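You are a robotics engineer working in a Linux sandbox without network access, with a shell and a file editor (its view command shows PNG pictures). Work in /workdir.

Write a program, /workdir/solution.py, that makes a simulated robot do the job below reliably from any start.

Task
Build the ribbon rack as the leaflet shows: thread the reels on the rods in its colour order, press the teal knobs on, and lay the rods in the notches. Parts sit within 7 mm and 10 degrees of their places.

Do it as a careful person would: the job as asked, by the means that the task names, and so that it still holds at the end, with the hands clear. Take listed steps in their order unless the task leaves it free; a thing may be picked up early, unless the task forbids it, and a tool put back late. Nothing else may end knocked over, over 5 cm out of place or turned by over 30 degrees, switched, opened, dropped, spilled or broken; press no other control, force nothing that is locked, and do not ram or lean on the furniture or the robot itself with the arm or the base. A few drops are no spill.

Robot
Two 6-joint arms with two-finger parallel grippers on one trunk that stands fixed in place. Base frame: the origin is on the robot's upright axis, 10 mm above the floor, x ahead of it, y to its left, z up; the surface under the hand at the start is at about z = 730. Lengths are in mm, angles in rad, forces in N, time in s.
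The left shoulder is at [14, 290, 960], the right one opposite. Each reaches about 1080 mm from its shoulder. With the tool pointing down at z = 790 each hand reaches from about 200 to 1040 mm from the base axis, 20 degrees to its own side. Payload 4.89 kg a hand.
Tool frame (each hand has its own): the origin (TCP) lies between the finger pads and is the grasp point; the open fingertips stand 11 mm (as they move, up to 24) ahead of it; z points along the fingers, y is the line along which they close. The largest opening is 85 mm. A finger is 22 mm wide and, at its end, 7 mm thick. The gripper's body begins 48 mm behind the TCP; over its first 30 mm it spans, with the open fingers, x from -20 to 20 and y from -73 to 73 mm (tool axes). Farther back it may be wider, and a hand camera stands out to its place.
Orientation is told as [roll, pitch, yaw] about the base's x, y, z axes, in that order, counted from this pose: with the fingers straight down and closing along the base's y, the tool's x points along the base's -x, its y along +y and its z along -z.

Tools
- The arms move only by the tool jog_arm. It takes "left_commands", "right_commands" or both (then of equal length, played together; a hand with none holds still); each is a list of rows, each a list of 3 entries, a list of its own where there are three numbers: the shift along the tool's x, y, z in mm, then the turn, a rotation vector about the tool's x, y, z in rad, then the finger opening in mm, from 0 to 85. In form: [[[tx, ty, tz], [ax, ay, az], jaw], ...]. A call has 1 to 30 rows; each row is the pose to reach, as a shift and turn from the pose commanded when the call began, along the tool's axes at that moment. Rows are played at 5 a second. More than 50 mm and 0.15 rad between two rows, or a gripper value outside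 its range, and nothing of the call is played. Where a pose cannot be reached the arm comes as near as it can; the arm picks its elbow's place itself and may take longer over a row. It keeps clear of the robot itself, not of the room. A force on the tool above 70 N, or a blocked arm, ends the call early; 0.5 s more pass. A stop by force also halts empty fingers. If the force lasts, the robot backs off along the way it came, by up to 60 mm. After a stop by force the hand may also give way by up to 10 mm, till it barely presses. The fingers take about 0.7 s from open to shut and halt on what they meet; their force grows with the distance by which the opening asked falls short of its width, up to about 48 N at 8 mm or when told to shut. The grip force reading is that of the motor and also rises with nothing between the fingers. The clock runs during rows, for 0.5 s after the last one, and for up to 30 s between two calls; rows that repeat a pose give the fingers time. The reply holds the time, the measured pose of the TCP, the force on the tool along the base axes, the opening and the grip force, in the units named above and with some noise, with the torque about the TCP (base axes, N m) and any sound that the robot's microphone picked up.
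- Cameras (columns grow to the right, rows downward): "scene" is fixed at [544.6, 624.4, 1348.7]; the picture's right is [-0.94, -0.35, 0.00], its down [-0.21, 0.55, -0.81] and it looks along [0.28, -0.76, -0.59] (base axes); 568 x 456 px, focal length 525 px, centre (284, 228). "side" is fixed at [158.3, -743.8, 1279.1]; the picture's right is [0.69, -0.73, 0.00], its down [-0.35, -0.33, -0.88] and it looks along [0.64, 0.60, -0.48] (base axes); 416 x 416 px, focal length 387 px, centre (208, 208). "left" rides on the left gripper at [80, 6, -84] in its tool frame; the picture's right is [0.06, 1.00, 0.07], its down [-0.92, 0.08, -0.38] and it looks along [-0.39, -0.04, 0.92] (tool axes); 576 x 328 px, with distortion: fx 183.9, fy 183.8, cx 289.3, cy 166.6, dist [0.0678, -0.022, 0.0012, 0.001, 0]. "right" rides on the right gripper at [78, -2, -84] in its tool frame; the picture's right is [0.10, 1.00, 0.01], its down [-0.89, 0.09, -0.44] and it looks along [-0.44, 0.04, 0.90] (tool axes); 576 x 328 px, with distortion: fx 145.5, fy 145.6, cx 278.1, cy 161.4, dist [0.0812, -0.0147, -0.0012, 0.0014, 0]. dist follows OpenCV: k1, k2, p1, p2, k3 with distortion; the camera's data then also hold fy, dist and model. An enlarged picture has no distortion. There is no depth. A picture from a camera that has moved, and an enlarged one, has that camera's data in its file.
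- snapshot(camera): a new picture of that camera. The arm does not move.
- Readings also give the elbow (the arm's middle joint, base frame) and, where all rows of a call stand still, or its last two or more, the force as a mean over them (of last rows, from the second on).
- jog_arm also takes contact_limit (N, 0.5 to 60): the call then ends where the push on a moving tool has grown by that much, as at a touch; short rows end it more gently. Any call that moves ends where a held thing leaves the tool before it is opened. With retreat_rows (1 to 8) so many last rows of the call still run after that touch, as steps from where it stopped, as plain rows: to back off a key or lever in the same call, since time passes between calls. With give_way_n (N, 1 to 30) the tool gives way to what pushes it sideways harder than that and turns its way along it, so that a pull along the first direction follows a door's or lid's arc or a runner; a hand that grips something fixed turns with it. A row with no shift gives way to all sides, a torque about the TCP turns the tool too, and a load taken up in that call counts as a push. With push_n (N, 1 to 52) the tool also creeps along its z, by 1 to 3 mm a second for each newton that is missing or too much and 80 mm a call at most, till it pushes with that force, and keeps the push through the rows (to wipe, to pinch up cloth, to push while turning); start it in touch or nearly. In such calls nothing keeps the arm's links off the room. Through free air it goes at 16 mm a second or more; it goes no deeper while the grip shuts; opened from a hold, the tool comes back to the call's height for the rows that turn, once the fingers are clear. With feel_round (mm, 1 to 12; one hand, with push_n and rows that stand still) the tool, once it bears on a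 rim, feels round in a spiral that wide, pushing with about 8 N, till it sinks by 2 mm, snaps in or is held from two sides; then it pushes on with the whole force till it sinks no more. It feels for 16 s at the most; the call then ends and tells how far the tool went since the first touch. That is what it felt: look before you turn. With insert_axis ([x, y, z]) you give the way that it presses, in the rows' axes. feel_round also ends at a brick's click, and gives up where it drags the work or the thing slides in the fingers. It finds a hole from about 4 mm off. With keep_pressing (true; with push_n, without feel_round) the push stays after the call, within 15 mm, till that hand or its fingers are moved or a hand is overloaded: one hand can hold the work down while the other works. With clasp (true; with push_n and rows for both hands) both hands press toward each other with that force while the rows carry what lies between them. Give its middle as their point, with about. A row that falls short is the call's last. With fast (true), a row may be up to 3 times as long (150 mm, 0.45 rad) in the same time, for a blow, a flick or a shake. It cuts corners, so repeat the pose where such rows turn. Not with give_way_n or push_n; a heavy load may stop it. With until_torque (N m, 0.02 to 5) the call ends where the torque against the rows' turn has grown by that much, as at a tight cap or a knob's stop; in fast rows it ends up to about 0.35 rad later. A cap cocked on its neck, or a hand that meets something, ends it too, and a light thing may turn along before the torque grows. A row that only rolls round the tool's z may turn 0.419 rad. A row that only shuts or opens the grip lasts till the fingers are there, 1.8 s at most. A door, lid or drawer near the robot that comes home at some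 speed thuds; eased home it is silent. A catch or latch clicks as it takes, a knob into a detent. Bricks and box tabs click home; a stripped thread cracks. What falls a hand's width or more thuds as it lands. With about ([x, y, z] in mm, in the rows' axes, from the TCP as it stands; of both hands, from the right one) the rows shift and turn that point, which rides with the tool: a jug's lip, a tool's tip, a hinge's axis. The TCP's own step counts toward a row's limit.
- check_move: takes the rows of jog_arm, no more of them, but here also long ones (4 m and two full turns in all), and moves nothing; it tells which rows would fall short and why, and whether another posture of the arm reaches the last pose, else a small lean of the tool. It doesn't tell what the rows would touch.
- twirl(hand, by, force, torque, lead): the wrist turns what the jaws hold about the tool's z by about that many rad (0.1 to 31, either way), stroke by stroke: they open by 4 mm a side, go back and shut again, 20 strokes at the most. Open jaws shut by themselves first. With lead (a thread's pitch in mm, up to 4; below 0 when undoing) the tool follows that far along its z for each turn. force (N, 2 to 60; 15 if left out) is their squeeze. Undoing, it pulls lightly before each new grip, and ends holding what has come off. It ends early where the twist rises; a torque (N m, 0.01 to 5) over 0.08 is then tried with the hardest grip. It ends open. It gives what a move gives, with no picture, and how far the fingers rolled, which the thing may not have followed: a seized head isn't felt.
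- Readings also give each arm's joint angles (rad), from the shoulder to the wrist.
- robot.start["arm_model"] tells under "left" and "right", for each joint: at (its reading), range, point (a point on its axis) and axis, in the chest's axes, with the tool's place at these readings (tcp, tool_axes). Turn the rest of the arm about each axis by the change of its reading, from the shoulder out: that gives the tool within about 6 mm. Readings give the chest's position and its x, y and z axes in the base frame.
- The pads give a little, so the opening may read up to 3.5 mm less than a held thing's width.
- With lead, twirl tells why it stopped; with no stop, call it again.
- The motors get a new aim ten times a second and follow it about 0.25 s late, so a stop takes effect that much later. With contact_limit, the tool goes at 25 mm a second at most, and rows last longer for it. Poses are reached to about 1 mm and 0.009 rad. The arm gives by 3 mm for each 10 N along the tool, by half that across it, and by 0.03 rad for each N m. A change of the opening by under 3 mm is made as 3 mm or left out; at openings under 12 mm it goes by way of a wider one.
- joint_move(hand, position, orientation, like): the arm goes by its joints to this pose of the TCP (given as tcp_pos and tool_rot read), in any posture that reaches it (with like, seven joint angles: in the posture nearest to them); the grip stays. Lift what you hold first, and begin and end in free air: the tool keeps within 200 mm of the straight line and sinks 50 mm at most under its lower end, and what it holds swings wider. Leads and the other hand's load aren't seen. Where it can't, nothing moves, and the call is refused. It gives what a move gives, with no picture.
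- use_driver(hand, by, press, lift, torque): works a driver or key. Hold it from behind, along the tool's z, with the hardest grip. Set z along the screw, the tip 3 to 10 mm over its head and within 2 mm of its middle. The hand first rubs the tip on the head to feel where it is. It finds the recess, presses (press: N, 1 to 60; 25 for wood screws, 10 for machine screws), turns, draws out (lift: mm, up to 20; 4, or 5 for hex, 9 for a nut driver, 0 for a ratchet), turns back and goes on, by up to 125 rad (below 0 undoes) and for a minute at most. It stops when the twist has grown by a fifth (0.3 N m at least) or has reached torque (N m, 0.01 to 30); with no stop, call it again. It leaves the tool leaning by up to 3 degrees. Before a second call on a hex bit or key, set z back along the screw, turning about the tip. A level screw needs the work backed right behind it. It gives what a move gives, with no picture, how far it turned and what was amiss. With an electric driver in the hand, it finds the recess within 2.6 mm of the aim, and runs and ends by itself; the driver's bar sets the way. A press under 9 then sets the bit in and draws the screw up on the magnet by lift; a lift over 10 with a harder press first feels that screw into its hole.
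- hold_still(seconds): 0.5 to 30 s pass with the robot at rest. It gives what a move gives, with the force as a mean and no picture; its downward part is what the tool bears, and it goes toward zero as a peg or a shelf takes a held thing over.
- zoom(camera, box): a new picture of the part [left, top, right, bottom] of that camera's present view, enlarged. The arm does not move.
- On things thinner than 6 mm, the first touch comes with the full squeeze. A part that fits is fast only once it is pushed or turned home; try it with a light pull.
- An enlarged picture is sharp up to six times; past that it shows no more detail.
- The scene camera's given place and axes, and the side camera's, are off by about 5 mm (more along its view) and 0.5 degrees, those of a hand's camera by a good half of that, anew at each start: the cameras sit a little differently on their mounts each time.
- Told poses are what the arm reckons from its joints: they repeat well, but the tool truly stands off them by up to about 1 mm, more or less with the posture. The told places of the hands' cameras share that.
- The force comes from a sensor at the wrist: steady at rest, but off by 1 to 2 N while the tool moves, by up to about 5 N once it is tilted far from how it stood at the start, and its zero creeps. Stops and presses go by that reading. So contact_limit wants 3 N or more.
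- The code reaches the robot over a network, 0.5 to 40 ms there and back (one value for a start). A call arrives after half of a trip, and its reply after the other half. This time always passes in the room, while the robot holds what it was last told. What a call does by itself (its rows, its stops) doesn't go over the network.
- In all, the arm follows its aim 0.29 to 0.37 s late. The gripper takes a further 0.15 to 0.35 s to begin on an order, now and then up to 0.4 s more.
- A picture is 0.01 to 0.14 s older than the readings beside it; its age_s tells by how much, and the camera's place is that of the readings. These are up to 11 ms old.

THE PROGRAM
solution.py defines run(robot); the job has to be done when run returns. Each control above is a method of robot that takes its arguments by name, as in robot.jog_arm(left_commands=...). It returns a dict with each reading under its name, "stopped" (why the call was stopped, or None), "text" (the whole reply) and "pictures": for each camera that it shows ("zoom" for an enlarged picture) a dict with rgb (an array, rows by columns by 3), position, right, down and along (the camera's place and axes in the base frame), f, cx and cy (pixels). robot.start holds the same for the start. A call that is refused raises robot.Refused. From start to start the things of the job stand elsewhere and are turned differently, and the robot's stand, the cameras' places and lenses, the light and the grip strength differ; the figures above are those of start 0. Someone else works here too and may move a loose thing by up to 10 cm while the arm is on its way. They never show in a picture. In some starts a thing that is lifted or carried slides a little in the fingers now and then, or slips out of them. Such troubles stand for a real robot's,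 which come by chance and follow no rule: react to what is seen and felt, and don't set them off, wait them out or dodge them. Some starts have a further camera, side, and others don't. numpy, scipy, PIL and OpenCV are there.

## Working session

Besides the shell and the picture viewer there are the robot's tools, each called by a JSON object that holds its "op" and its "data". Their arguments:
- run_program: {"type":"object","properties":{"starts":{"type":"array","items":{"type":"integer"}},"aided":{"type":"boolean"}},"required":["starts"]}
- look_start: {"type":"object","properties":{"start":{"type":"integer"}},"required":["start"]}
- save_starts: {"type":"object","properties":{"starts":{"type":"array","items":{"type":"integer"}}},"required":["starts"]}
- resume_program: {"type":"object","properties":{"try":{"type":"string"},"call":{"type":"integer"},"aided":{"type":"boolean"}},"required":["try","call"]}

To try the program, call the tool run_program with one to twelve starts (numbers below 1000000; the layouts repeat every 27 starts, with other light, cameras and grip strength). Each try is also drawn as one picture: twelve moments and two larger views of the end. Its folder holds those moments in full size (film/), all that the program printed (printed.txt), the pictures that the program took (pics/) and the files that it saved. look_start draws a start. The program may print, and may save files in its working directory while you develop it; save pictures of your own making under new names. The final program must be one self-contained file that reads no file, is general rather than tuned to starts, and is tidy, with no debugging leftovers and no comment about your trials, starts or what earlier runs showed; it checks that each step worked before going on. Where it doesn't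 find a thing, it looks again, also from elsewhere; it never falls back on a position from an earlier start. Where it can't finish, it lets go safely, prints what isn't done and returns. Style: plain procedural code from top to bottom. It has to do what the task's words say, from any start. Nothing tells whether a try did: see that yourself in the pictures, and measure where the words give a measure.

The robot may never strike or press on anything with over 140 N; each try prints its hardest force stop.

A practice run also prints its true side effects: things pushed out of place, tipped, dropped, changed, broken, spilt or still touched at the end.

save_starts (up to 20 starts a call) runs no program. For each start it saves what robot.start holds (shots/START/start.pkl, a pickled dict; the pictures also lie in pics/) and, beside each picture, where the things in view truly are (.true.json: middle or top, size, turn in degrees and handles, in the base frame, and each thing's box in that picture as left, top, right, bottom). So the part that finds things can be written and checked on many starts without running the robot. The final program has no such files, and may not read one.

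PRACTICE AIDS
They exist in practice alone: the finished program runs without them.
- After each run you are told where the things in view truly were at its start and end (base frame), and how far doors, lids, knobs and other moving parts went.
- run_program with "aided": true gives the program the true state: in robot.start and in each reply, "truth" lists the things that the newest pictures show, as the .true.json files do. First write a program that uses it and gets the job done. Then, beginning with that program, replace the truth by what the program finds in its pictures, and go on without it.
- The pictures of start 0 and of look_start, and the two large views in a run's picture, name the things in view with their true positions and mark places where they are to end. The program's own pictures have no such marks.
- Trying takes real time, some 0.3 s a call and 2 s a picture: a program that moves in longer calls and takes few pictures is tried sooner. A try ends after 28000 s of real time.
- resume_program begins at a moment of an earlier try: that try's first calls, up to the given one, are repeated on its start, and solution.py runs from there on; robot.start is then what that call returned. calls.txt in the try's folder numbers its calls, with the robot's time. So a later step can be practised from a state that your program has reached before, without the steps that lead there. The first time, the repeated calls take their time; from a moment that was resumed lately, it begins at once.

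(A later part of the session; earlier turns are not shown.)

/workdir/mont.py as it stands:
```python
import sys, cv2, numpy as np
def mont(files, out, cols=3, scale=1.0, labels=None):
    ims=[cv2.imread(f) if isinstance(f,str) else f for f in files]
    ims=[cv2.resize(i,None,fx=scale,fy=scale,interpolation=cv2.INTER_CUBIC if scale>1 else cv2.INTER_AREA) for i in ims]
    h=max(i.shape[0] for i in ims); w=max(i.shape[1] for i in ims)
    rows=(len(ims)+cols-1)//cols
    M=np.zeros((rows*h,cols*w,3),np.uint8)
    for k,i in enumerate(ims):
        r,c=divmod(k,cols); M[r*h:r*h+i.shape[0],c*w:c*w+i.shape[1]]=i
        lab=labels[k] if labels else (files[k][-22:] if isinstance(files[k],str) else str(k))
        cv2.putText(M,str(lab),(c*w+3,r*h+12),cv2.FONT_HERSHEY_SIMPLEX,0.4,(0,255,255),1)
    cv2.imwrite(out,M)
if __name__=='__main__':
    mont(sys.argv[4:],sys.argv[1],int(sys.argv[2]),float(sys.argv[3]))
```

```bash
cd /workdir && cat src/g_survey.py src/d_find.py
```

```text
# ---------------------------------------------------------------- taking stock

def distinct(found, least):
    """The finds that match at least so well and do not overlap a better one."""
    kept = []
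    for thing in sorted(found, key=lambda thing: -thing["match"]):
        if thing["match"] > least and not any(overlaps(thing, other) for other in kept):
            kept.append(thing)
    return kept


def calibrate(views):
    """Correct the told places of the hand cameras until all views agree on where the reels are."""
    marks, sightings = [], []
    for view in views:
        found = [reel for kind in CARD for reel in search(new_thing(kind), [view], [job["table"] + 10], 7)]
        for reel in distinct(found, 0.6):
            top = points_of(reel, 8.8 * Z)
            if all(length(mark - top) > 28 for mark in marks):
                marks.append(top)
            sightings.append((view, np.argmin(length(marks - top)), project(view, top)))

    def misses(values):
        for hand, fix in zip(HANDS, values[:12].reshape(2, 6)):
            job["camera_fix"][hand] = frame(fix[:3], turn(fix[3:] / 1000))
        places = values[12:].reshape(-1, 3)
        return np.concatenate([project(view, places[k]) - pixel for view, k, pixel in sightings]
                              + [values[:12] / 25, (places - marks).ravel() / 200])

    if len(sightings) < 20:
        raise Trouble("too few reels in sight")
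    result = least_squares(misses, np.concatenate([np.zeros(12), np.ravel(marks)]), loss="cauchy", f_scale=0.5, max_nfev=60)
    misses(result.x)
    note("calibrated", len(marks), len(sightings), np.median(np.abs(result.fun[:2 * len(sightings)])), result.x[:12])  # dbg


def measure_kit(views):
    """The size of the kit and the height of the table: roughly from the reels, then exactly from the base."""
    floors = job["table"] + np.array([4, 12, 20])
    reels = distinct([reel for kind in CARD for reel in search(new_thing(kind), views, floors, 4)], 0.45)
    reels = [fit(reel, views, tilt=0.2, grow=0.05) for reel in reels[:6]]
    if not reels:
        raise Trouble("no reel is in sight")
    job["scale"] = np.median([reel["size"][0] for reel in reels])
    floor = np.median([reel["pose"][2, 3] for reel in reels]) - 8.8 * job["scale"]
    base = fit(search(new_thing("base"), views, [floor - 8, floor], 4)[0], views, grow=0.05)
    if base["match"] < 0.55:
        raise Trouble("the base is not in sight")
    job.update(scale=base["size"][0], table=base["pose"][2, 3] - 18 * base["size"][0])
    note("kit", job["scale"] * 1000, job["table"], base["match"])  # dbg


def colour_gap(found, thing):
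    """How far a find is from the colour of a reel, which may look pale in a strong light."""
    if "colour" not in thing:
        return 0.0
    return min(length(found["tint"] - (1 - pale) * tint(COLOURS[thing["colour"]])) + pale / 4 for pale in (0, 0.2, 0.4, 0.6))


def find_alike(things, views, area):
    """Give poses to things of one shape: reels by their colours, the others by how well they match."""
    model, found = things[0], []
    floors = [job["table"]] if model["kind"] in ("board", "leaflet") else job["table"] + np.array([0, 8, 17])
    for fallen in (False, True):
        if len(distinct(found, 0.7)) < len(things):
            for size in np.arange(0.91, 1.1, 0.045) if model["kind"] == "leaflet" else [job["scale"]]:
                tried = search(dict(model, size=np.full(3, size)), views, floors, len(things) + 5 + 5 * fallen, fallen, area)
                found += [other for other in tried if -5 < outline_of(other)[:, 2].min() - job["table"] < 32]
    found = distinct(found, 0.45 if model["kind"] in ("board", "leaflet") else 0.58)
    found = [other for other in found if not any(overlaps(other, known) for known in placed_things())]
    costs = np.array([[3 * colour_gap(other, thing) ** 2 - other["match"] for thing in things] for other in found])
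    for i, j in zip(*linear_sum_assignment(costs.reshape(len(found), len(things)))):
        if colour_gap(found[i], things[j]) < 0.3:
            things[j].update({key: found[i][key] for key in ("pose", "size", "match", "tint") if key in found[i]})


def take_stock(views, area=WHOLE_TABLE, doubted=None):
    """Find the parts in the area that are missing or have moved. Only the doubted one loses its place if it isn't seen."""
    former = {}
    for thing in placed_things():
        middle = middle_of(thing)[:2]
        if thing["kind"] not in ("board", "leaflet") and "seat" not in thing and all(middle > area[:, 0]) and all(middle < area[:, 1]):
            found = settle_guess(thing, [unhidden(view, thing) for view in nearest_views(thing, views)])
            if found["match"] > 0.6 and colour_gap(found, thing) < 0.3:
                relocate(thing, found["pose"])
            else:
                former[thing["name"]], thing["pose"] = thing["pose"], None
    missing = [thing for thing in job["things"] if thing["pose"] is None and thing is not job["held"].get("thing")]
    for _, alike in itertools.groupby(missing, key=lambda thing: id(thing["shape"])):
        tall = [thing for thing in placed_things() if thing["kind"] in ("side", "rod")]
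        find_alike(list(alike), [without(view, tall) for view in views], area)
    note("stock", [(t["name"], None if t["pose"] is None else (round(float(t["match"]), 2), t["pose"][:3, 3].round().tolist(), round(lean_of(t)))) for t in missing])  # dbg
    for thing in missing:
        relocate(thing, former.get(thing["name"]) if thing["pose"] is None and thing is not doubted else thing["pose"])


def relocate(thing, pose):
    """Note a new pose. What sits in the base goes with it."""
    thing["pose"] = pose
    for other in job["things"]:
        if "seat" in other and part("base")["pose"] is not None:
            other["pose"] = part("base")["pose"] @ other["seat"]


def list_kit():
    things = [dict(new_thing(kind), name=name) for kind, name in (
        ("base", "base"), ("board", "first board"), ("board", "second board"), ("leaflet", "leaflet"),
        ("side", "first side"), ("side", "second side"))]
    things += [dict(new_thing("rod"), name=f"{kind} rod", reels=[], knob=None) for kind in CARD]
    things += [dict(new_thing(kind), name=f"{colour} {kind} reel", colour=colour) for kind in CARD for colour in COLOURS]
    return things + [dict(new_thing("knob"), name=name) for name in ("first knob", "second knob")]


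def part(name):
    return next(thing for thing in job["things"] if thing["name"] == name)


def find_bench():
    """The frame of the work place: in the middle between the boards, with x toward the leaflet's back."""
    middle = (middle_of(part("first board")) + middle_of(part("second board"))) / 2
    left = -part("leaflet")["pose"][:3, 0]
    job["bench"] = frame(middle, np.column_stack([np.cross(left, Z), left, Z]))


def depth_points(hand, pictures):
    """Points in space on which two stereo pairs agree, from three pictures taken along the camera's rows."""
    view = make_view(hand, pictures[0])
    first = cv2.cvtColor(view["rgb"], cv2.COLOR_RGB2GRAY)
    pixels = np.stack(np.indices(first.shape)[::-1], axis=-1).astype(float)
    sight = rays(view, pixels)
    matcher = cv2.StereoSGBM_create(0, 96, 5, P1=200, P2=1200, uniquenessRatio=12, speckleWindowSize=60, speckleRange=1)
    nearness = []
    for picture in pictures[1:]:
        other = dict(view, told=told_camera(picture))
        there = project(other, camera_of(other)[:3, 3] + 1000 * sight).astype(np.float32)
        second = cv2.remap(cv2.cvtColor(picture["rgb"], cv2.COLOR_RGB2GRAY), there, None, cv2.INTER_LINEAR)
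        baseline = (inverse(camera_of(view)) @ camera_of(other))[0, 3]
        way = 1 if baseline > 0 else -1
        pair = [np.pad(image[:, ::way], ((0, 0), (96, 0))) for image in (first, second)]
        nearness.append(matcher.compute(*pair)[:, 96:][:, ::way] / 16 / view["f"] / max(abs(baseline), 1))
    rough, fine = nearness
    sure = (fine > 1 / 800) & (np.abs(rough - fine) < 0.06 * fine)
    sure = ndimage.binary_opening(sure, np.ones((5, 5))) & (cv2.blur(np.abs(cv2.Sobel(first, cv2.CV_32F, 1, 0)), (3, 3)) > 14)
    return camera_of(view)[:3, 3] + sight[sure] / fine[sure][:, None]


def map_clutter(points):
    """Keep the points of whatever else stands on the table, and fill in the room under them."""
    height = points[:, 2] - job["table"]
    cells, counts = np.unique(np.round(points[(height > 30) & (height < 320) & (points[:, 0] > 350)] / 12), axis=0, return_counts=True)
    points = 12 * cells[counts > 5]
    for thing in job["things"]:
        if thing["pose"] is not None:
            beneath = np.minimum(points, [np.inf, np.inf, job["table"] + 4]) if thing["kind"] == "board" else points
            points = points[distance_to(thing, beneath) > (5 if thing["kind"] == "board" else 40)]
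    points = points[cKDTree(points).query_ball_point(points, 26, return_length=True) > 5]
    filled = np.vstack([points - fall * Z for fall in range(0, 320, 12)])
    job["clutter"] = cKDTree(np.unique(filled[filled[:, 2] > job["table"]], axis=0))


def contrasts(colours):
    """How the tints of a set of colours differ from each other, whatever the light and however faint they are."""
    tints = tint(colours) - tint(colours).mean(0)
    return tints / max(np.linalg.norm(tints), 1e-6)


def read_row(drawing, view, kind):
    """The colours of one row of reels in the leaflet's drawing, from the rod's head on, or None if they are unclear."""
    cell = np.array(list(itertools.product(np.linspace(93.1, 100.1, 15), np.linspace(*LEAFLET_ROWS[kind], 30), [0])))
    seen = contrasts([colours_at(view, points_of(drawing, cell + 12.2 * k * X)).mean(0) for k in range(len(COLOURS))])
    known = dict(zip(COLOURS, contrasts(list(COLOURS.values()))))
    ranked = sorted((((seen - [known[name] for name in order]) ** 2).sum(), order) for order in itertools.permutations(COLOURS))
    return ranked[0][1] if ranked[0][0] < 0.5 * ranked[1][0] else None


def read_leaflet(views):
    """The colour order of each rod, as most of the views that show the drawing from above read it."""
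    leaflet = part("leaflet")
    drawing = dict(leaflet, shape={"loops": leaflet["shape"]["loops"][1:], "pitch": 3})
    guesses = [dict(drawing, pose=drawing["pose"] @ frame((x, y, 0))) for x in range(-16, 17, 4) for y in (-4, 0, 4)]
    drawing = best_fit(guesses, nearest_views(drawing, views, 0.99)[:3], shift=8, rise=8, spin=0.01, grow=0.02)
    for kind in CARD:
        orders = [read_row(drawing, view, kind) for view in nearest_views(drawing, views, 0.99)]
        orders = [order for order in orders if order]
        order = max(orders, key=orders.count, default=None)
        note("leaflet", drawing["match"], kind, order, orders.count(order), len(orders))  # dbg
        if orders.count(order) <= max(1, len(orders) / 2):
            raise Trouble("the leaflet can't be read")
        part(f"{kind} rod")["order"] = [f"{colour} {kind} reel" for colour in order]


# ---------------------------------------------------------------- searching the table

def edge_slopes(view, finish):
    """For each edge beside such a finish: where its ray runs per mm of fall, and its class (12 headings, or upright)."""
    beside = view["pixels"] + np.multiply.outer([-2, 2], heading(view["angles"] + np.pi / 2)[:, :2])
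    u, v = np.moveaxis(beside.round().astype(int), -1, 0)
    sight = rays(view, view["pixels"])
    ahead = rays(view, view["pixels"] + heading(view["angles"])[:, :2])
    falls = (sight[:, 2] < -0.2) & in_view(view, view["pixels"]) & has_finish(view["rgb"][v, u], finish).any(0)
    slopes = sight[falls, :2] / -sight[falls, 2:]
    run = ahead[falls, :2] / -ahead[falls, 2:] - slopes
    angles = np.arctan2(run[:, 1], run[:, 0])
    upright = np.abs(np.sin(angles - np.arctan2(slopes[:, 1], slopes[:, 0]))) < 0.2
    classes = np.floor(angles * 12 / np.pi).astype(int)
    return (np.vstack([slopes, slopes, slopes[upright]]).astype(np.float32),
            np.concatenate([classes % 12, (classes + 1) % 12, np.full(upright.sum(), 12)]))


def edge_maps(views, slopes, grid, z):
    """How well the views agree that an edge of each class passes over each cell of the grid at this height."""
    rows, columns = grid.shape[:2]
    cell = grid[1, 0, 0] - grid[0, 0, 0]
    total, cover = np.zeros((13, rows, columns), np.uint8), 2.0
    for view, (slope, classes) in zip(views, slopes):
        eye = camera_of(view)[:3, 3]
        i, j = (slope * np.float32((eye[2] - z) / cell) + np.float32((eye - grid[0, 0])[:2] / cell + 0.5)).astype(int).T
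        inside = (i > 0) & (i < rows) & (j > 0) & (j < columns)
        total[classes[inside], i[inside], j[inside]] += 1
        cover = cover + in_view(view, project(view, grid[::4, ::4] + z * Z)).astype(np.float32)
    maps = total / cv2.resize(cover, (columns, rows))
    textures = [cv2.dilate(cv2.blur(layer, (11, 11)), np.ones((9, 9))) for layer in maps]
    return [np.maximum(cv2.GaussianBlur(layer, (0, 0), 0.8) - texture, -0.02) for layer, texture in zip(maps, textures)]


def likely_poses(thing, views, slopes, area, turns, count):
    """Votes and poses of the best places for a thing that keeps its height and lean, with its best turn at each."""
    cell = 2.0 if len(turns) == 1 else 3.0
    grid = np.stack(np.meshgrid(np.arange(*area[0], cell), np.arange(*area[1], cell), 0.0, indexing="ij"), -1)[:, :, 0]
    eye = own_points(thing, thing["pose"][:3, 3] + 1e4 * Z)
    points, ways = shape_edges(thing["shape"], 2 * thing["shape"]["pitch"], eye)
    keep = ~hidden_by(thing["shape"], points, eye)
    points, ways = points_of(thing, points[keep]), ways[keep] @ thing["pose"][:3, :3].T
    upright, level = np.abs(ways[:, 2]) > 0.8, np.abs(ways[:, 2]) < 0.3
    top = points[:, 2].max()
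    storeys = np.where(upright, 15 * np.ceil((top - points[:, 2]) / 15), 3 * np.round((top - points[:, 2]) / 3))
    rows, columns = grid.shape[:2]
    rim = int(length(points[:, :2]).max() / cell) + 2
    votes = np.zeros((len(turns), rows, columns), np.float32)
    for storey in np.unique(storeys[upright | level]):
        maps = [np.pad(layer, rim) for layer in edge_maps(views, slopes, grid, top - storey)]
        here = (upright | level) & (storeys == storey)
        for vote, angle in zip(votes, turns):
            offsets = np.round(points[here] @ turn(angle * Z).T / cell).astype(int) + rim
            classes = np.round((np.arctan2(ways[here, 1], ways[here, 0]) + angle) * 12 / np.pi).astype(int) % 12
            for (i, j, _), layer in zip(offsets, np.where(upright[here], 12, classes)):
                vote += maps[layer][i:i + rows, j:j + columns]
    best = votes.max(0)
    peaks = np.argwhere(best == ndimage.maximum_filter(best, min(rim, 25)))
    peaks = peaks[np.argsort(-best[tuple(peaks.T)])[:count]]
    return [(best[i, j] / len(points), frame(grid[i, j], turn(turns[votes[:, i, j].argmax()] * Z)) @ thing["pose"])
            for i, j in peaks]


def resting_poses(thing, fallen):
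    """The ways a thing lies on a surface at the origin: as it is laid out, or after falling over."""
    s, kind = thing["size"][0], thing["kind"]
    if kind in CARD:
        ways = [(thing["shape"]["drums"][0][0], 90)] if fallen else [(8.8, 0)]
    elif kind == "rod" and thing.get("reels"):
        ways = [(thing["reels"][0]["shape"]["drums"][0][0] - 1, 90)] if fallen else [(0, 0)]
    elif fallen:
        ways = {"knob": [(16, 90), (12, 76), (28, 180)], "rod": [(17, 94), (16, 85)], "side": [(4, 90), (4, -90)]}.get(kind, [])
    elif kind == "leaflet":
        return [frame(8 * Z, turn(-np.pi / 2 * Z) @ turn(np.pi / 3 * X))]
    else:
        ways = [({"knob": 0, "rod": 0, "side": 14, "base": 18, "board": 8}[kind], 0)]
    return [frame(height * s * Z, turn(np.radians(lean) * Y)) for height, lean in ways]


def overlaps(thing, other):
    if "board" in (thing["kind"], other["kind"]):
        return thing["kind"] == other["kind"] and length(middle_of(thing) - middle_of(other)) < 200
    return distance_to(other, middle_of(thing)) < -1 or length(middle_of(thing) - middle_of(other)) < 18


def best_fit(guesses, views, **freedoms):
    return max((fit(guess, views, **freedoms) for guess in guesses), key=lambda thing: thing["match"])


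def fit_core(thing, view, slides, **freedoms):
    """A loaded rod, set right by the wood and the knob alone, which may have slid so far within the reels."""
    if "core" not in thing["shape"]:
        return thing
    guesses = [dict(thing, shape=thing["shape"]["core"], pose=thing["pose"] @ frame(slide * Z)) for slide in slides]
    core = best_fit(guesses, [view], reach=1.5, **freedoms)
    note("  core", core["match"], (core["pose"] - thing["pose"])[:3, 3])  # dbg
    return dict(thing, pose=core["pose"]) if core["match"] > 0.35 else thing


def nearest_views(thing, views, share=0.5):
    showing = [view for view in views if in_view(view, project(view, outline_of(thing))).mean() > share]
    return sorted(showing, key=lambda view: length(camera_of(view)[:3, 3] - middle_of(thing)))[:6]


def looks_right(thing, views):
    return bool(views) and has_finish(colour_of(thing, views, thing["shape"]["spots"]), thing["shape"]["finish"])


def settle_guess(guess, views):
    """Fit a rough guess. One that matches half is tried again from a little aside, or leaning."""
    kind, views = guess["kind"], nearest_views(guess, views)
    may_lean = len(views) > 1 and kind not in ("base", "board", "leaflet")
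    freedoms = dict(shift=15, rise=15, tilt=0.2 * may_lean, grow=0.03 * (kind == "leaflet"))
    thing = fit(guess, views, reach=4, **freedoms)
    if kind == "base" and not looks_right(thing, views):
        thing = fit(dict(thing, pose=thing["pose"] @ frame(axes=turn(np.pi * Z))), views, **freedoms)
    if 0.3 < thing["match"] < 0.75 and len(views) > 1:
        nudges = [frame(5 * way) for way in (X, -X, Y, -Y)]
        if kind in CARD:
            nudges = [frame(8 * Z, turn(0.25 * way)) @ frame(-8 * Z) for way in (X, -X, Y, -Y)]
        thing = best_fit([thing] + [dict(thing, pose=thing["pose"] @ nudge) for nudge in nudges], views, **freedoms)
    if thing["match"] > 0.45 and may_lean:
        thing = fit(thing, views, reach=2, **freedoms)
    if not looks_right(thing, views):
        thing["match"] *= 0.5
    elif kind in CARD:
        if own_points(thing, camera_of(views[0])[:3, 3])[2] < 0:
            thing["pose"] = thing["pose"] @ frame(axes=turn(np.pi * X))
        thing["tint"] = reel_tint(thing, views)
    return thing


def search(thing, views, floors, count, fallen=False, area=WHOLE_TABLE):
    """Copies of the thing fitted wherever the views may show it on one of the floors, the best first."""
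    slopes = [edge_slopes(view, "wood" if thing["kind"] in ("base", "side") else thing["shape"]["finish"]) for view in views]
    guesses, found = [], []
    for rest, floor in itertools.product(resting_poses(thing, fallen), floors):
        turns = {"board": np.arange(0, 360, 2), "leaflet": np.arange(-40, 40, 1.5)}.get(thing["kind"], np.arange(0, 360, 4))
        if "loops" not in thing["shape"] and abs(rest[2, 2]) > 0.99:
            turns = [0.0]
        guesses += likely_poses(dict(thing, pose=shifted(rest, floor * Z)), views, slopes, area, np.radians(turns), count + 12)
    known = placed_things([thing["name"]])
    for _, pose in sorted(guesses, key=lambda guess: -guess[0]):
        guess = dict(thing, pose=pose)
        if not any(overlaps(guess, other) for other in known + [other for other in found if other["match"] > 0.75]):
            found.append(settle_guess(guess, views))
        if len(found) == count:
            break
    return sorted(found, key=lambda other: -other["match"])
```

```bash
cd /workdir && cat dev.py lg.sh st.py lk.py ed.py; grep -n -B6 -A3 "TROUBLE" runs/019_start22/log.txt | cut -c1-170 | head -70
```

```text
import glob,pickle,json,time,sys
for _f in sorted(glob.glob('/workdir/src/[a-y]_*.py')): exec(compile(open(_f).read(),_f,'exec'))
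from mont import mont
from tr import truth,start
np.set_printoptions(precision=2,suppress=True,linewidth=200)
job.update(camera_fix={h:np.eye(4) for h in HANDS},scale=0.96,table=732.,things=[],held={},shunned=[])
def note(*a): print(*[round(float(x), 2) if isinstance(x, (float, np.floating)) else x for x in a])
def dump(*a): pass
def draw(view,things=(),mag=1,edges=False,crop=None):
    im=np.clip(view['rgb'],0,255).astype(np.uint8)[:,:,::-1].copy()
    im=cv2.resize(im,None,fx=mag,fy=mag,interpolation=cv2.INTER_CUBIC)
    def dot(px,c):
        for u,v in np.round((px+0.5)*mag-0.5).astype(int):
            if 0<=v<im.shape[0] and 0<=u<im.shape[1]: im[v,u]=c
    if edges: dot(view['pixels'],(0,255,0))
    for t in things:
        if t['pose'] is None: continue
        p,w=visible_edges(dict(t,shape=dict(t['shape'],pitch=t['shape']['pitch']/3)),view); dot(project(view,points_of(t,p)),(255,0,0))
    if crop is not None:
        c=(project(view,crop[0])+0.5)*mag; im=cv2.getRectSubPix(im,(crop[1],crop[1]),(float(round(c[0]))+.5,float(round(c[1]))+.5))
    return im
def revive(v):
    T=v['told']; w=make_view(v['hand'],dict(rgb=v['rgb'],f=v['f'],cx=v['centre'][0]+.5,cy=v['centre'][1]+.5,position=T[:3,3],right=T[:3,0],down=T[:3,1],along=T[:3,2]),ndimage.binary_dilation(v['valid'],iterations=3))
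    return dict(w,valid=v['valid'])
def load_survey(s):
    f=sorted(glob.glob(f'/workdir/runs/*_start{s}/survey.pkl'))[-1]
    D=pickle.load(open(f,'rb'))
    job.update(camera_fix={h:np.eye(4) for h in HANDS},scale=0.96,table=732.,things=[])
    if isinstance(D,list): return dict(views=[stitch(h,d[h]) for d in D for h in HANDS],trios=[])
    D['views']=[revive(v) for v in D['views']]; job['mount']=D['mount']; job['reading']=D['reading']
    return D
def nearest_truth(s,t):
    m=middle_of(t); b=min(truth(s),key=lambda q:length(np.array(q['centre'])-m)); d=length(np.array(b['centre'])-m)
    return f"{t['match']:.2f}:{b['name'].split()[-1][:2]}{d:.0f}" if d<30 else f"{t['match']:.2f}@{m[0]:.0f},{m[1]:.0f},{m[2]:.0f}"
def unslim(v):
    return revive(dict(v,rgb=cv2.imdecode(v['rgb'],1),valid=np.ones_like(cv2.imdecode(v['valid'],0),bool)))|dict(valid=cv2.imdecode(v['valid'],0)>0)
def stream(f):
    out=[]
    with open(f,'rb') as h:
        while True:
            try: out.append(pickle.load(h))
            except Exception: return out
def looks(run): return stream(glob.glob(f'/workdir/runs/{run}')[0]+'/looks.pkl')
def states(run): return stream(glob.glob(f'/workdir/runs/{run}')[0]+'/states.pkl')
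def use(run,t=1e9):
    job.update([s for s in states(run) if s['reading']['time']<=t][-1])
def draw_hits(v,t,mag=1):
    im=draw(v,[],mag); p,w=visible_edges(t,v); P=points_of(t,p)
    if len(p):
        n,off,apart,px=match_edges(v,P,w@t['pose'][:3,:3].T); ok=apart<1.3*(.5*px+.15+t['shape'].get('play',0))
        for q,o in zip(((project(v,P)+.5)*mag).astype(int),ok): cv2.circle(im,q.tolist(),1,(0,255,0) if o else (0,0,255),-1)
    return im
def ld(run,k):
    D=pickle.load(open(f'/workdir/runs/{run}/{k if isinstance(k,str) else "tour%d"%k}.pkl','rb')); job.update(D['job']); return [unslim(v) for v in D['views']]
#!/bin/bash
# lg.sh run from to
awk -v a=$2 -v b=$3 '$1>=a && $1<=b' /workdir/runs/$1/log.txt | sed 's/stopped in row [0-9]* ([a-z]* hand): //; s/the force on the tool changed.*/touch/; s/  */ /g' | cut -c1-${4:-140}
import sys,re,glob,collections
for d in sorted(glob.glob(f'/workdir/runs/{sys.argv[1]}')):
    M=collections.defaultdict(list); extra=[]
    for line in open(d+'/log.txt'):
        m=re.match(r'\s*([\d.]+)\s+(place|load) (?:\w+ )*?(base|side|rod|reel|knob) ([\d.]+)',line)
        if m: M[m[2][0]+'.'+m[3]].append((float(m[4]),m[1]))
        elif re.search(r'TROUBLE|felt|slipped\?|out of reach|press (25|37|52)|passed its|blocked',line): extra.append(re.sub(r'\s+',' ',line)[:100])
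    print(d.split('/')[-1],' '.join(f"{k}:"+','.join(f"{v}@{float(t):.1f}" for v,t in sorted(x)[:3] if v<float(sys.argv[2] if sys.argv[2:] else .68)) for k,x in M.items() if min(x)[0]<float(sys.argv[2] if sys.argv[2:] else .68)))
    for e in extra[:8]: print('   ',e)
from dev import *
# lk.py run time[:tag] ...
run=sys.argv[1]; use(run); L=looks(run); ims=[];labs=[]
for a in sys.argv[2:]:
    t,_,tag=a.partition(':')
    for l in L:
        if abs(l['time']-float(t))<0.3 and (tag in l['tag'] or tag in l['thing']['name']):
            v=unslim(l['view']); im=draw(v,[l['found']]); im[~v['valid']]=im[~v['valid']]//2+np.uint8([0,0,40])
            k=420/max(im.shape); ims.append(cv2.resize(im,None,fx=k,fy=k,interpolation=cv2.INTER_AREA if k<1 else cv2.INTER_CUBIC)); labs.append(f"{t} {l['tag']} {l['thing']['name']} {l['found']['match']:.2f}")
mont(ims,'v/a.png',3,labels=labs)
def sub(f,a,b):
    f='/workdir/src/'+f if '/' not in f else f
    s=open(f).read(); assert s.count(a)==1,(f,a,s.count(a)); open(f,'w').write(s.replace(a,b))
def redef(f,name,new):
    import re
    f='/workdir/src/'+f
    s=open(f).read(); m=re.search(r'^def %s\(.*?(?=\n\n\n|\n\Z)'%name,s,re.S|re.M); assert m,name
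    if new: s=s[:m.start()]+new.strip('\n')+s[m.end():]
    else: s=s[:m.start()-3]+s[m.end():]
    open(f,'w').write(s)
79- 278.1   place yellow ribbon reel 0.91 [-0.52 -0.08 -0.06]
80- 278.1 STEP thread_reel ('ribbon',) 0 call 226
81- 278.1 take purple ribbon reel right 0.56 [ 657.54 -310.38  757.49] 0.38 0.0
82- 284.8   place purple ribbon reel 0.91 [ 0.34 -0.14 -0.08]
83- 288.8   place purple ribbon reel 0.92 [ 0.15  0.08 -0.1 ]
84- 296.4   width 46.4 47.96 4.0 [0.52 0.18 0.16]
85: 297.8 TROUBLE the fingers missed the purple ribbon reel
86- 297.8 STEP thread_reel ('ribbon',) 1 call 234
87- 315.0 stock []
88- 315.0 take purple ribbon reel right 0.56 [ 658.1  -309.89  757.42] 0.65 0.0
89- 321.5   place purple ribbon reel 0.91 [ 0.13  0.06 -0.08]
90- 325.4   place purple ribbon reel 0.92 [ 0.4  -0.29 -0.11]
91- 333.0   width 46.4 47.96 3.9 [-0.02  0.37  0.62]
92: 334.3 TROUBLE the fingers missed the purple ribbon reel
93- 334.3 STEP thread_reel ('ribbon',) 2 call 259
94- 351.6 stock []
95- 351.6 take purple ribbon reel right 0.56 [ 658.16 -309.83  757.47] 0.51 0.0
96- 357.9   place purple ribbon reel 0.91 [ 0.49 -0.04 -0.08]
97- 361.6   place purple ribbon reel 0.93 [-0.31 -0.13 -0.1 ]
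98- 369.2   width 46.4 47.96 4.0 [-0.    0.04 -0.04]
99: 370.9 TROUBLE the fingers missed the purple ribbon reel
100- 370.9 STEP thread_reel ('ribbon',) 3 call 284
101- 388.1 stock []
102- 388.1 take purple ribbon reel right 0.56 [ 657.99 -309.84  757.64] 0.5 0.0
103- 394.5   place purple ribbon reel 0.9 [ 0.27  0.02 -0.09]
104- 398.4   place purple ribbon reel 0.88 [-0.13 -0.19 -0.11]
105- 405.8   width 46.4 47.96 4.3 [-0.13  0.39  0.21]
106: 407.1 TROUBLE the fingers missed the purple ribbon reel
107- 407.1 STEP thread_reel ('ribbon',) 4 call 309
108- 424.2 stock []
109- 424.2 take purple ribbon reel right 0.56 [ 658.02 -309.95  757.36] 0.28 0.0
110- 430.7   place purple ribbon reel 0.92 [ 0.48 -0.26 -0.06]
111- 434.6   place purple ribbon reel 0.92 [ 0.03  0.13 -0.1 ]
112- 442.2   width 46.4 47.96 4.6 [-0.01 -0.06 -0.15]
113: 443.5 TROUBLE the fingers missed the purple ribbon reel
114- 443.5 STEP withdraw () 0 call 334
```

```bash
cd /workdir && for r in 019_start22 019_start8 019_start25 019_start6; do echo == $r; grep -E "take|width" runs/$r/log.txt | awk '/take/{n=$3" "$4" "$5" "$6} /width/{print $1, n, $3,$4,$5}' | head -22 | cut -c1-70 | paste - - ; done; sed -n 228,238p runs/019_start22/calls.txt | cut -c1-300
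```

```text
== 019_start22
79.4 ribbon rod left 0.13 9.6 9.59 20.8	106.9 twine rod right 0.15 9.6 9.59 20.7
136.6 first side left 0.89 7.6 7.67 21.1	167.2 second side right 0.88 7.6 7.67 20.9
202.2 blue ribbon reel left 47.6 47.96 20.1	234.7 red ribbon reel left 46.8 47.96 6.1
262.7 yellow ribbon reel left 47.2 47.96 19.1	296.4 purple ribbon reel right 46.4 47.96 4.0
333.0 purple ribbon reel right 46.4 47.96 3.9	369.2 purple ribbon reel right 46.4 47.96 4.0
405.8 purple ribbon reel right 46.4 47.96 4.3	442.2 purple ribbon reel right 46.4 47.96 4.6
== 019_start8
80.0 ribbon rod left 0.37 9.6 9.77 65.4	109.7 twine rod right 0.48 9.6 9.77 65.6
138.8 first side left 0.53 7.5 7.81 66.1	180.7 first side left 21.37 25.2 25.4 25.1
216.3 second side right 0.78 7.5 7.81 65.6	244.0 blue ribbon reel right 48.4 48.84 24.5
271.9 red ribbon reel left 48.4 48.84 24.7	303.1 yellow ribbon reel right 48.0 48.84 18.2
337.2 yellow ribbon reel right 47.6 48.84 18.3	367.2 purple ribbon reel left 47.2 48.84 17.8
394.8 pink ribbon reel left 47.2 48.84 17.7	425.8 green ribbon reel right 48.0 48.84 24.6
451.6 twine rod left 0.12 9.6 9.77 65.6	478.4 pink twine reel right 38.0 39.07 19.4
510.1 yellow twine reel left 38.7 39.07 25.3	535.4 green twine reel left 37.6 39.07 18.9
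561.9 blue twine reel left 38.7 39.07 24.5	588.2 purple twine reel left 38.0 39.07 18.8
614.8 red twine reel left 38.7 39.07 24.7	639.1 second knob left 0.54 30.8 31.26 18.7
672.5 first knob left 0.14 30.8 31.26 18.5	706.5 ribbon rod right 1.42 48.4 48.84 24.0
== 019_start25
218.9 ribbon rod right 0.35 10.1 10.02 70.5	249.3 twine rod left 1.92 10.1 10.02 69.7
280.6 second side right 0.89 8.0 8.02 69.9	407.6 second side right 0.79 8.0 8.02 70.2
440.6 first side left 0.96 8.0 8.02 70.1	478.8 blue ribbon reel right 49.6 50.11 26.1
511.7 red ribbon reel left 49.6 50.11 26.3	537.2 yellow ribbon reel left 49.1 50.11 20.3
566.2 purple ribbon reel right 49.1 50.11 18.6	597.2 pink ribbon reel left 49.6 50.11 26.0
640.7 pink ribbon reel left 49.1 50.11 25.0	664.9 green ribbon reel left 48.7 50.11 12.5
688.0 pink twine reel left 39.3 40.09 19.9	716.1 yellow twine reel right 39.3 40.09 20.0
741.1 green twine reel right 39.7 40.09 26.6	770.5 blue twine reel left 39.7 40.09 26.6
795.9 purple twine reel left 39.7 40.09 26.7	824.8 red twine reel right 39.7 40.09 26.3
854.9 first knob left 0.3 31.5 32.07 20.0	892.2 second knob right 0.2 31.5 32.07 18.5
929.1 ribbon rod left 1.37 49.6 50.11 20.3	959.5 twine rod left 2.79 39.7 40.09 25.3
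== 019_start6
80.8 ribbon rod left 0.12 9.5 9.75 89.5	109.5 twine rod right 0.15 9.5 9.75 89.9
138.4 first side left 0.77 7.6 7.8 89.5	170.8 second side right 0.66 7.6 7.8 89.6
249.9 blue ribbon reel right 47.5 48.75 23.8	280.1 red ribbon reel right 48.1 48.75 21.2
314.9 yellow ribbon reel left 46.8 48.75 14.2	340.5 purple ribbon reel left 47.2 48.75 19.0
364.8 pink ribbon reel left 48.1 48.75 21.8	417.9 green ribbon reel right 48.1 48.75 25.8
443.2 twine rod right 0.12 9.5 9.75 89.8	469.5 pink twine reel left 38.9 39.0 26.5
502.0 yellow twine reel right 38.0 39.0 25.1	534.1 green twine reel left 38.3 39.0 23.7
589.2 blue twine reel right 38.9 39.0 25.9	618.2 purple twine reel left 38.3 39.0 25.7
669.4 red twine reel right 38.3 39.0 25.2	702.6 first knob left 1.67 30.8 31.2 17.8
740.6 second knob right 0.16 30.8 31.2 17.3	780.9 ribbon rod left 1.76 48.4 48.75 25.5
817.1 twine rod right 3.23 38.9 39.0 26.0	
228 284.8 s jog_arm
229 284.8 s zoom
230 288.8 s jog_arm
231 288.8 s zoom
232 290.7 s jog_arm
233 296.4 s jog_arm
234 297.8 s jog_arm
235 298.7 s jog_arm
236 300.6 s jog_arm
237 304.2 s jog_arm
238 305.7 s jog_arm
```

```bash
cd /workdir && grep -n -B7 -A6 "slipped out" runs/019_start8/log.txt | cut -c1-200
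```

```text
25- 124.1   place twine rod 0.84 [ 0.46 -0.19 -0.  ]
26- 124.1 STEP seat_side ((-65, 0, 0),) 0 call 135
27- 124.1 take first side left 0.53 [795.38 394.18 752.78] 0.53 0.0
28- 131.8   place first side 0.81 [ 0.03 -0.22 -0.04]
29- 135.7   place first side 0.79 [ 0.27  0.   -0.07]
30- 138.8   width 7.5 7.81 66.1 [-0.09  0.48  0.35]
31- 145.2   stop stopped in row 23 (left hand): the held thing left the tool; the commanded pose is now the
32: 146.7 TROUBLE the first side slipped out of the fingers
33- 146.7 STEP seat_side ((-65, 0, 0),) 1 call 145
34- 163.9 stock [('first side', (0.82, [727.0, 137.0, 753.0], 90))]
35- 163.9 take first side left 21.37 [727.5  137.35 752.54] 90.04 45.0
36- 174.1   place first side 0.76 [-0.44 -0.3  -0.02]
37- 177.8   place first side 0.81 [ 0.1   0.21 -0.03]
38- 180.7   width 25.2 25.4 25.1 [-0.02  0.08 -0.27]
--
74- 288.2   place red ribbon reel 0.89 [ 0.08  1.   -0.05]
75- 288.2 STEP thread_reel ('ribbon',) 0 call 235
76- 288.2 take yellow ribbon reel right 0.12 [ 761.67 -253.18  746.92] 0.3 0.0
77- 296.0   place yellow ribbon reel 0.95 [-0.08 -0.38 -0.08]
78- 299.8   place yellow ribbon reel 0.92 [-0.03  0.24 -0.12]
79- 303.1   width 48.0 48.84 18.2 [-0.92  0.54 -0.01]
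80- 305.6   stop stopped in row 5 (right hand): the held thing left the tool; the commanded pose is now the
81: 307.1 TROUBLE the yellow ribbon reel slipped out of the fingers
82- 307.1 STEP thread_reel ('ribbon',) 1 call 245
83- 324.0 stock [('yellow ribbon reel', (0.94, [761.0, -253.0, 747.0], 1))]
84- 324.0 take yellow ribbon reel right 0.12 [ 760.69 -253.12  746.57] 0.82 0.0
85- 330.1   place yellow ribbon reel 0.94 [ 0.02 -0.37 -0.07]
86- 333.8   place yellow ribbon reel 0.94 [ 0.07  0.05 -0.05]
87- 337.2   width 47.6 48.84 18.3 [-0.24 -0.36 -0.44]
```

```bash
cd /workdir; ./lg.sh 019_start25 0 470 190 | grep -v " place .* rod" | head -90; ls runs/019_start25
```

```text
 0.0 STEP survey () 0 call None
 38.0 calibrated 15 67 0.11 [ 5.17 -2.77 0.56 1.49 0.22 4.8 -0.78 0.97 3.56 0.66 9.39 5.71]
 38.0 kit 1001.63 731.99 0.85
 38.0 stock [('base', None), ('first board', (0.71, [800.0, -326.0, 741.0], 0)), ('second board', (0.68, [814.0, 242.0, 740.0], 0)), ('leaflet', (0.85, [973.0, 19.0, 738.0], 60)), ('first si
 38.0 TROUBLE the base is not in sight
 38.0 STEP survey () 1 call 106
 108.5 calibrated 16 69 0.11 [ 4.73 -2.52 0.31 1.91 1.07 5.36 -0.55 1.11 3.63 1.67 9.11 5.61]
 108.5 kit 1002.03 731.87 0.88
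 108.5 stock [('base', None), ('first board', (0.7, [814.0, 242.0, 741.0], 0)), ('second board', (0.66, [800.0, -326.0, 741.0], 0)), ('leaflet', (0.72, [973.0, 20.0, 738.0], 60)), ('first si
 108.5 TROUBLE the base is not in sight
 108.5 STEP survey () 2 call 214
 177.4 calibrated 16 68 0.11 [ 4.06 -2.45 0.65 2.23 2.59 6.12 -0.65 1.03 3.62 1.16 9.32 5.57]
 177.4 kit 1002.16 731.71 0.95
 177.4 stock [('base', (0.96, [776.0, -67.0, 750.0], 0)), ('first board', (0.71, [815.0, 242.0, 741.0], 0)), ('second board', (0.69, [800.0, -326.0, 741.0], 0)), ('leaflet', (0.86, [974.0, 1
 177.4 leaflet 0.92 ribbon ('blue', 'red', 'yellow', 'purple', 'pink', 'green') 6 6
 177.4 leaflet 0.92 twine ('pink', 'yellow', 'green', 'blue', 'purple', 'red') 6 6
 177.4 STEP ready_rod ('ribbon',) 0 call 322
 177.4 take ribbon rod right 0.35 [ 827.01 -397.61 739.45] 0.01 0.0
 218.9 width 10.1 10.02 70.5 [ 0.03 -0.05 0.65]
 225.6 load ribbon rod 0.7 [ 0.41 -0.87 0.08] [ 0.24 -0.35 -0. ]
 229.8 stop touch
 229.8 down [0.46 0.4 0.39] [0.3, -0.4, 0.4]
 232.7 STEP ready_rod ('twine',) 0 call 336
 232.7 take twine rod left 1.92 [922.71 139.67 739.58] 0.21 -15.0
 249.3 width 10.1 10.02 69.7 [-0.35 0.19 -0.08]
 258.4 slipped? 0.68 0.68
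 258.4 load twine rod 0.68 [ 0.01 -0.47 -0.07] [-0.08 -0.01 -0.02]
 263.0 stop touch
 263.0 down [ 0.48 -0.17 -0.14] [0.2, 1.3, 0.8]
 266.0 STEP seat_side ((-65, 0, 0),) 0 call 352
 266.0 take second side right 0.89 [ 877.79 -342.29 754.19] 0.22 0.0
 273.5 place second side 0.73 [ 0.12 0.13 -0.03]
 277.1 place second side 0.78 [ 0.07 0.24 -0.05]
 280.6 width 8.0 8.02 69.9 [-0.31 -0.23 -0.38]
 289.6 load second side 0.83 [-0.5 -0.19 -0.3 ] [-0.22 0.57 -0.22]
 289.6 place base 0.9 [-0.43 -0.56 0.01]
 296.4 stop touch
 296.4 in [-0.86 -0.05 14.54] [-0.5, -0.2, 0.5]
 313.6 felt [-0.43 -2.18 14.46] [1.4, 0.4, 6.7]
 313.6 TROUBLE the side did not go into its slot
 313.6 STEP seat_side ((-65, 0, 0),) 1 call 370
 328.2 stock [('base', None)]
 335.2 load second side 0.84 [ 0.22 -0.3 -0.07] [-0.3 -0.01 -0.21]
 336.9 stop touch
 336.9 down [-0.06 -0.03 18.43] [-0.2, -0.1, -0.4]
 339.9 aside? 0.31 0.34
 339.9 place second side 0.31 [-0.13 -0.99 -0. ]
 339.9 TROUBLE the second side is not where it was expected
 339.9 STEP seat_side ((-65, 0, 0),) 2 call 393
 356.3 stock [('base', None), ('second side', (0.92, [767.0, -16.0, 765.0], 0))]
 392.3 stock [('base', (0.96, [789.0, -66.0, 749.0], 0))]
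 392.3 take second side right 0.79 [767.26 -16.16 764.19] 0.27 0.0
 400.8 place second side 0.77 [ 0.24 -0.98 -0.03]
 404.4 place second side 0.73 [-0.04 -0.07 -0.04]
 407.6 width 8.0 8.02 70.2 [-0.04 0.13 0.15]
 414.2 load second side 0.77 [-0.29 -0.04 0.02] [-0.32 0.16 0.03]
 414.2 place base 0.88 [-0.51 -0.27 0.05]
 421.0 stop touch
 421.0 in [0.48 0.06 0.46] [0.2, -0.1, -0.1]
 423.9 place base 0.88 [-0.29 0.04 0.07]
 423.9 place second side 0.76 [ 0.51 -0.03 -0.01]
 423.9 STEP seat_side ((65, 0, 0),) 0 call 502
 423.9 take first side left 0.96 [893.88 245.73 754.59] 0.41 0.0
 433.7 place first side 0.76 [ 0.44 0.21 -0.04]
 437.6 place first side 0.67 [ 0.21 0.37 -0.02]
 440.6 width 8.0 8.02 70.1 [-0.44 0.04 0.31]
 450.0 slipped? 0.67 0.79
 450.0 load first side 0.79 [-0.51 -0.4 6. ] [-0.07 0.39 -0.06]
 450.0 place base 0.93 [0.2 0.57 0.07]
 457.1 in [ 0.48 -0.57 -0.64] [0.2, 0.3, 2.5]
 460.1 place base 0.94 [ 0.62 -0.2 0.05]
 460.1 place first side 0.79 [-0.43 0.35 -0.05]
 460.1 STEP find_hidden () 0 call 521
 460.1 STEP thread_reel ('ribbon',) 0 call 521
 460.1 take blue ribbon reel right 0.66 [ 927.74 -276.13 748.66] 0.25 0.0
around328.pkl
around356.pkl
around622.pkl
calls.txt
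film
film.png
log.txt
looks.pkl
pics
printed.txt
solution.py
states.pkl
tour1.pkl
tour2.pkl
tour3.pkl
tour4.pkl
```

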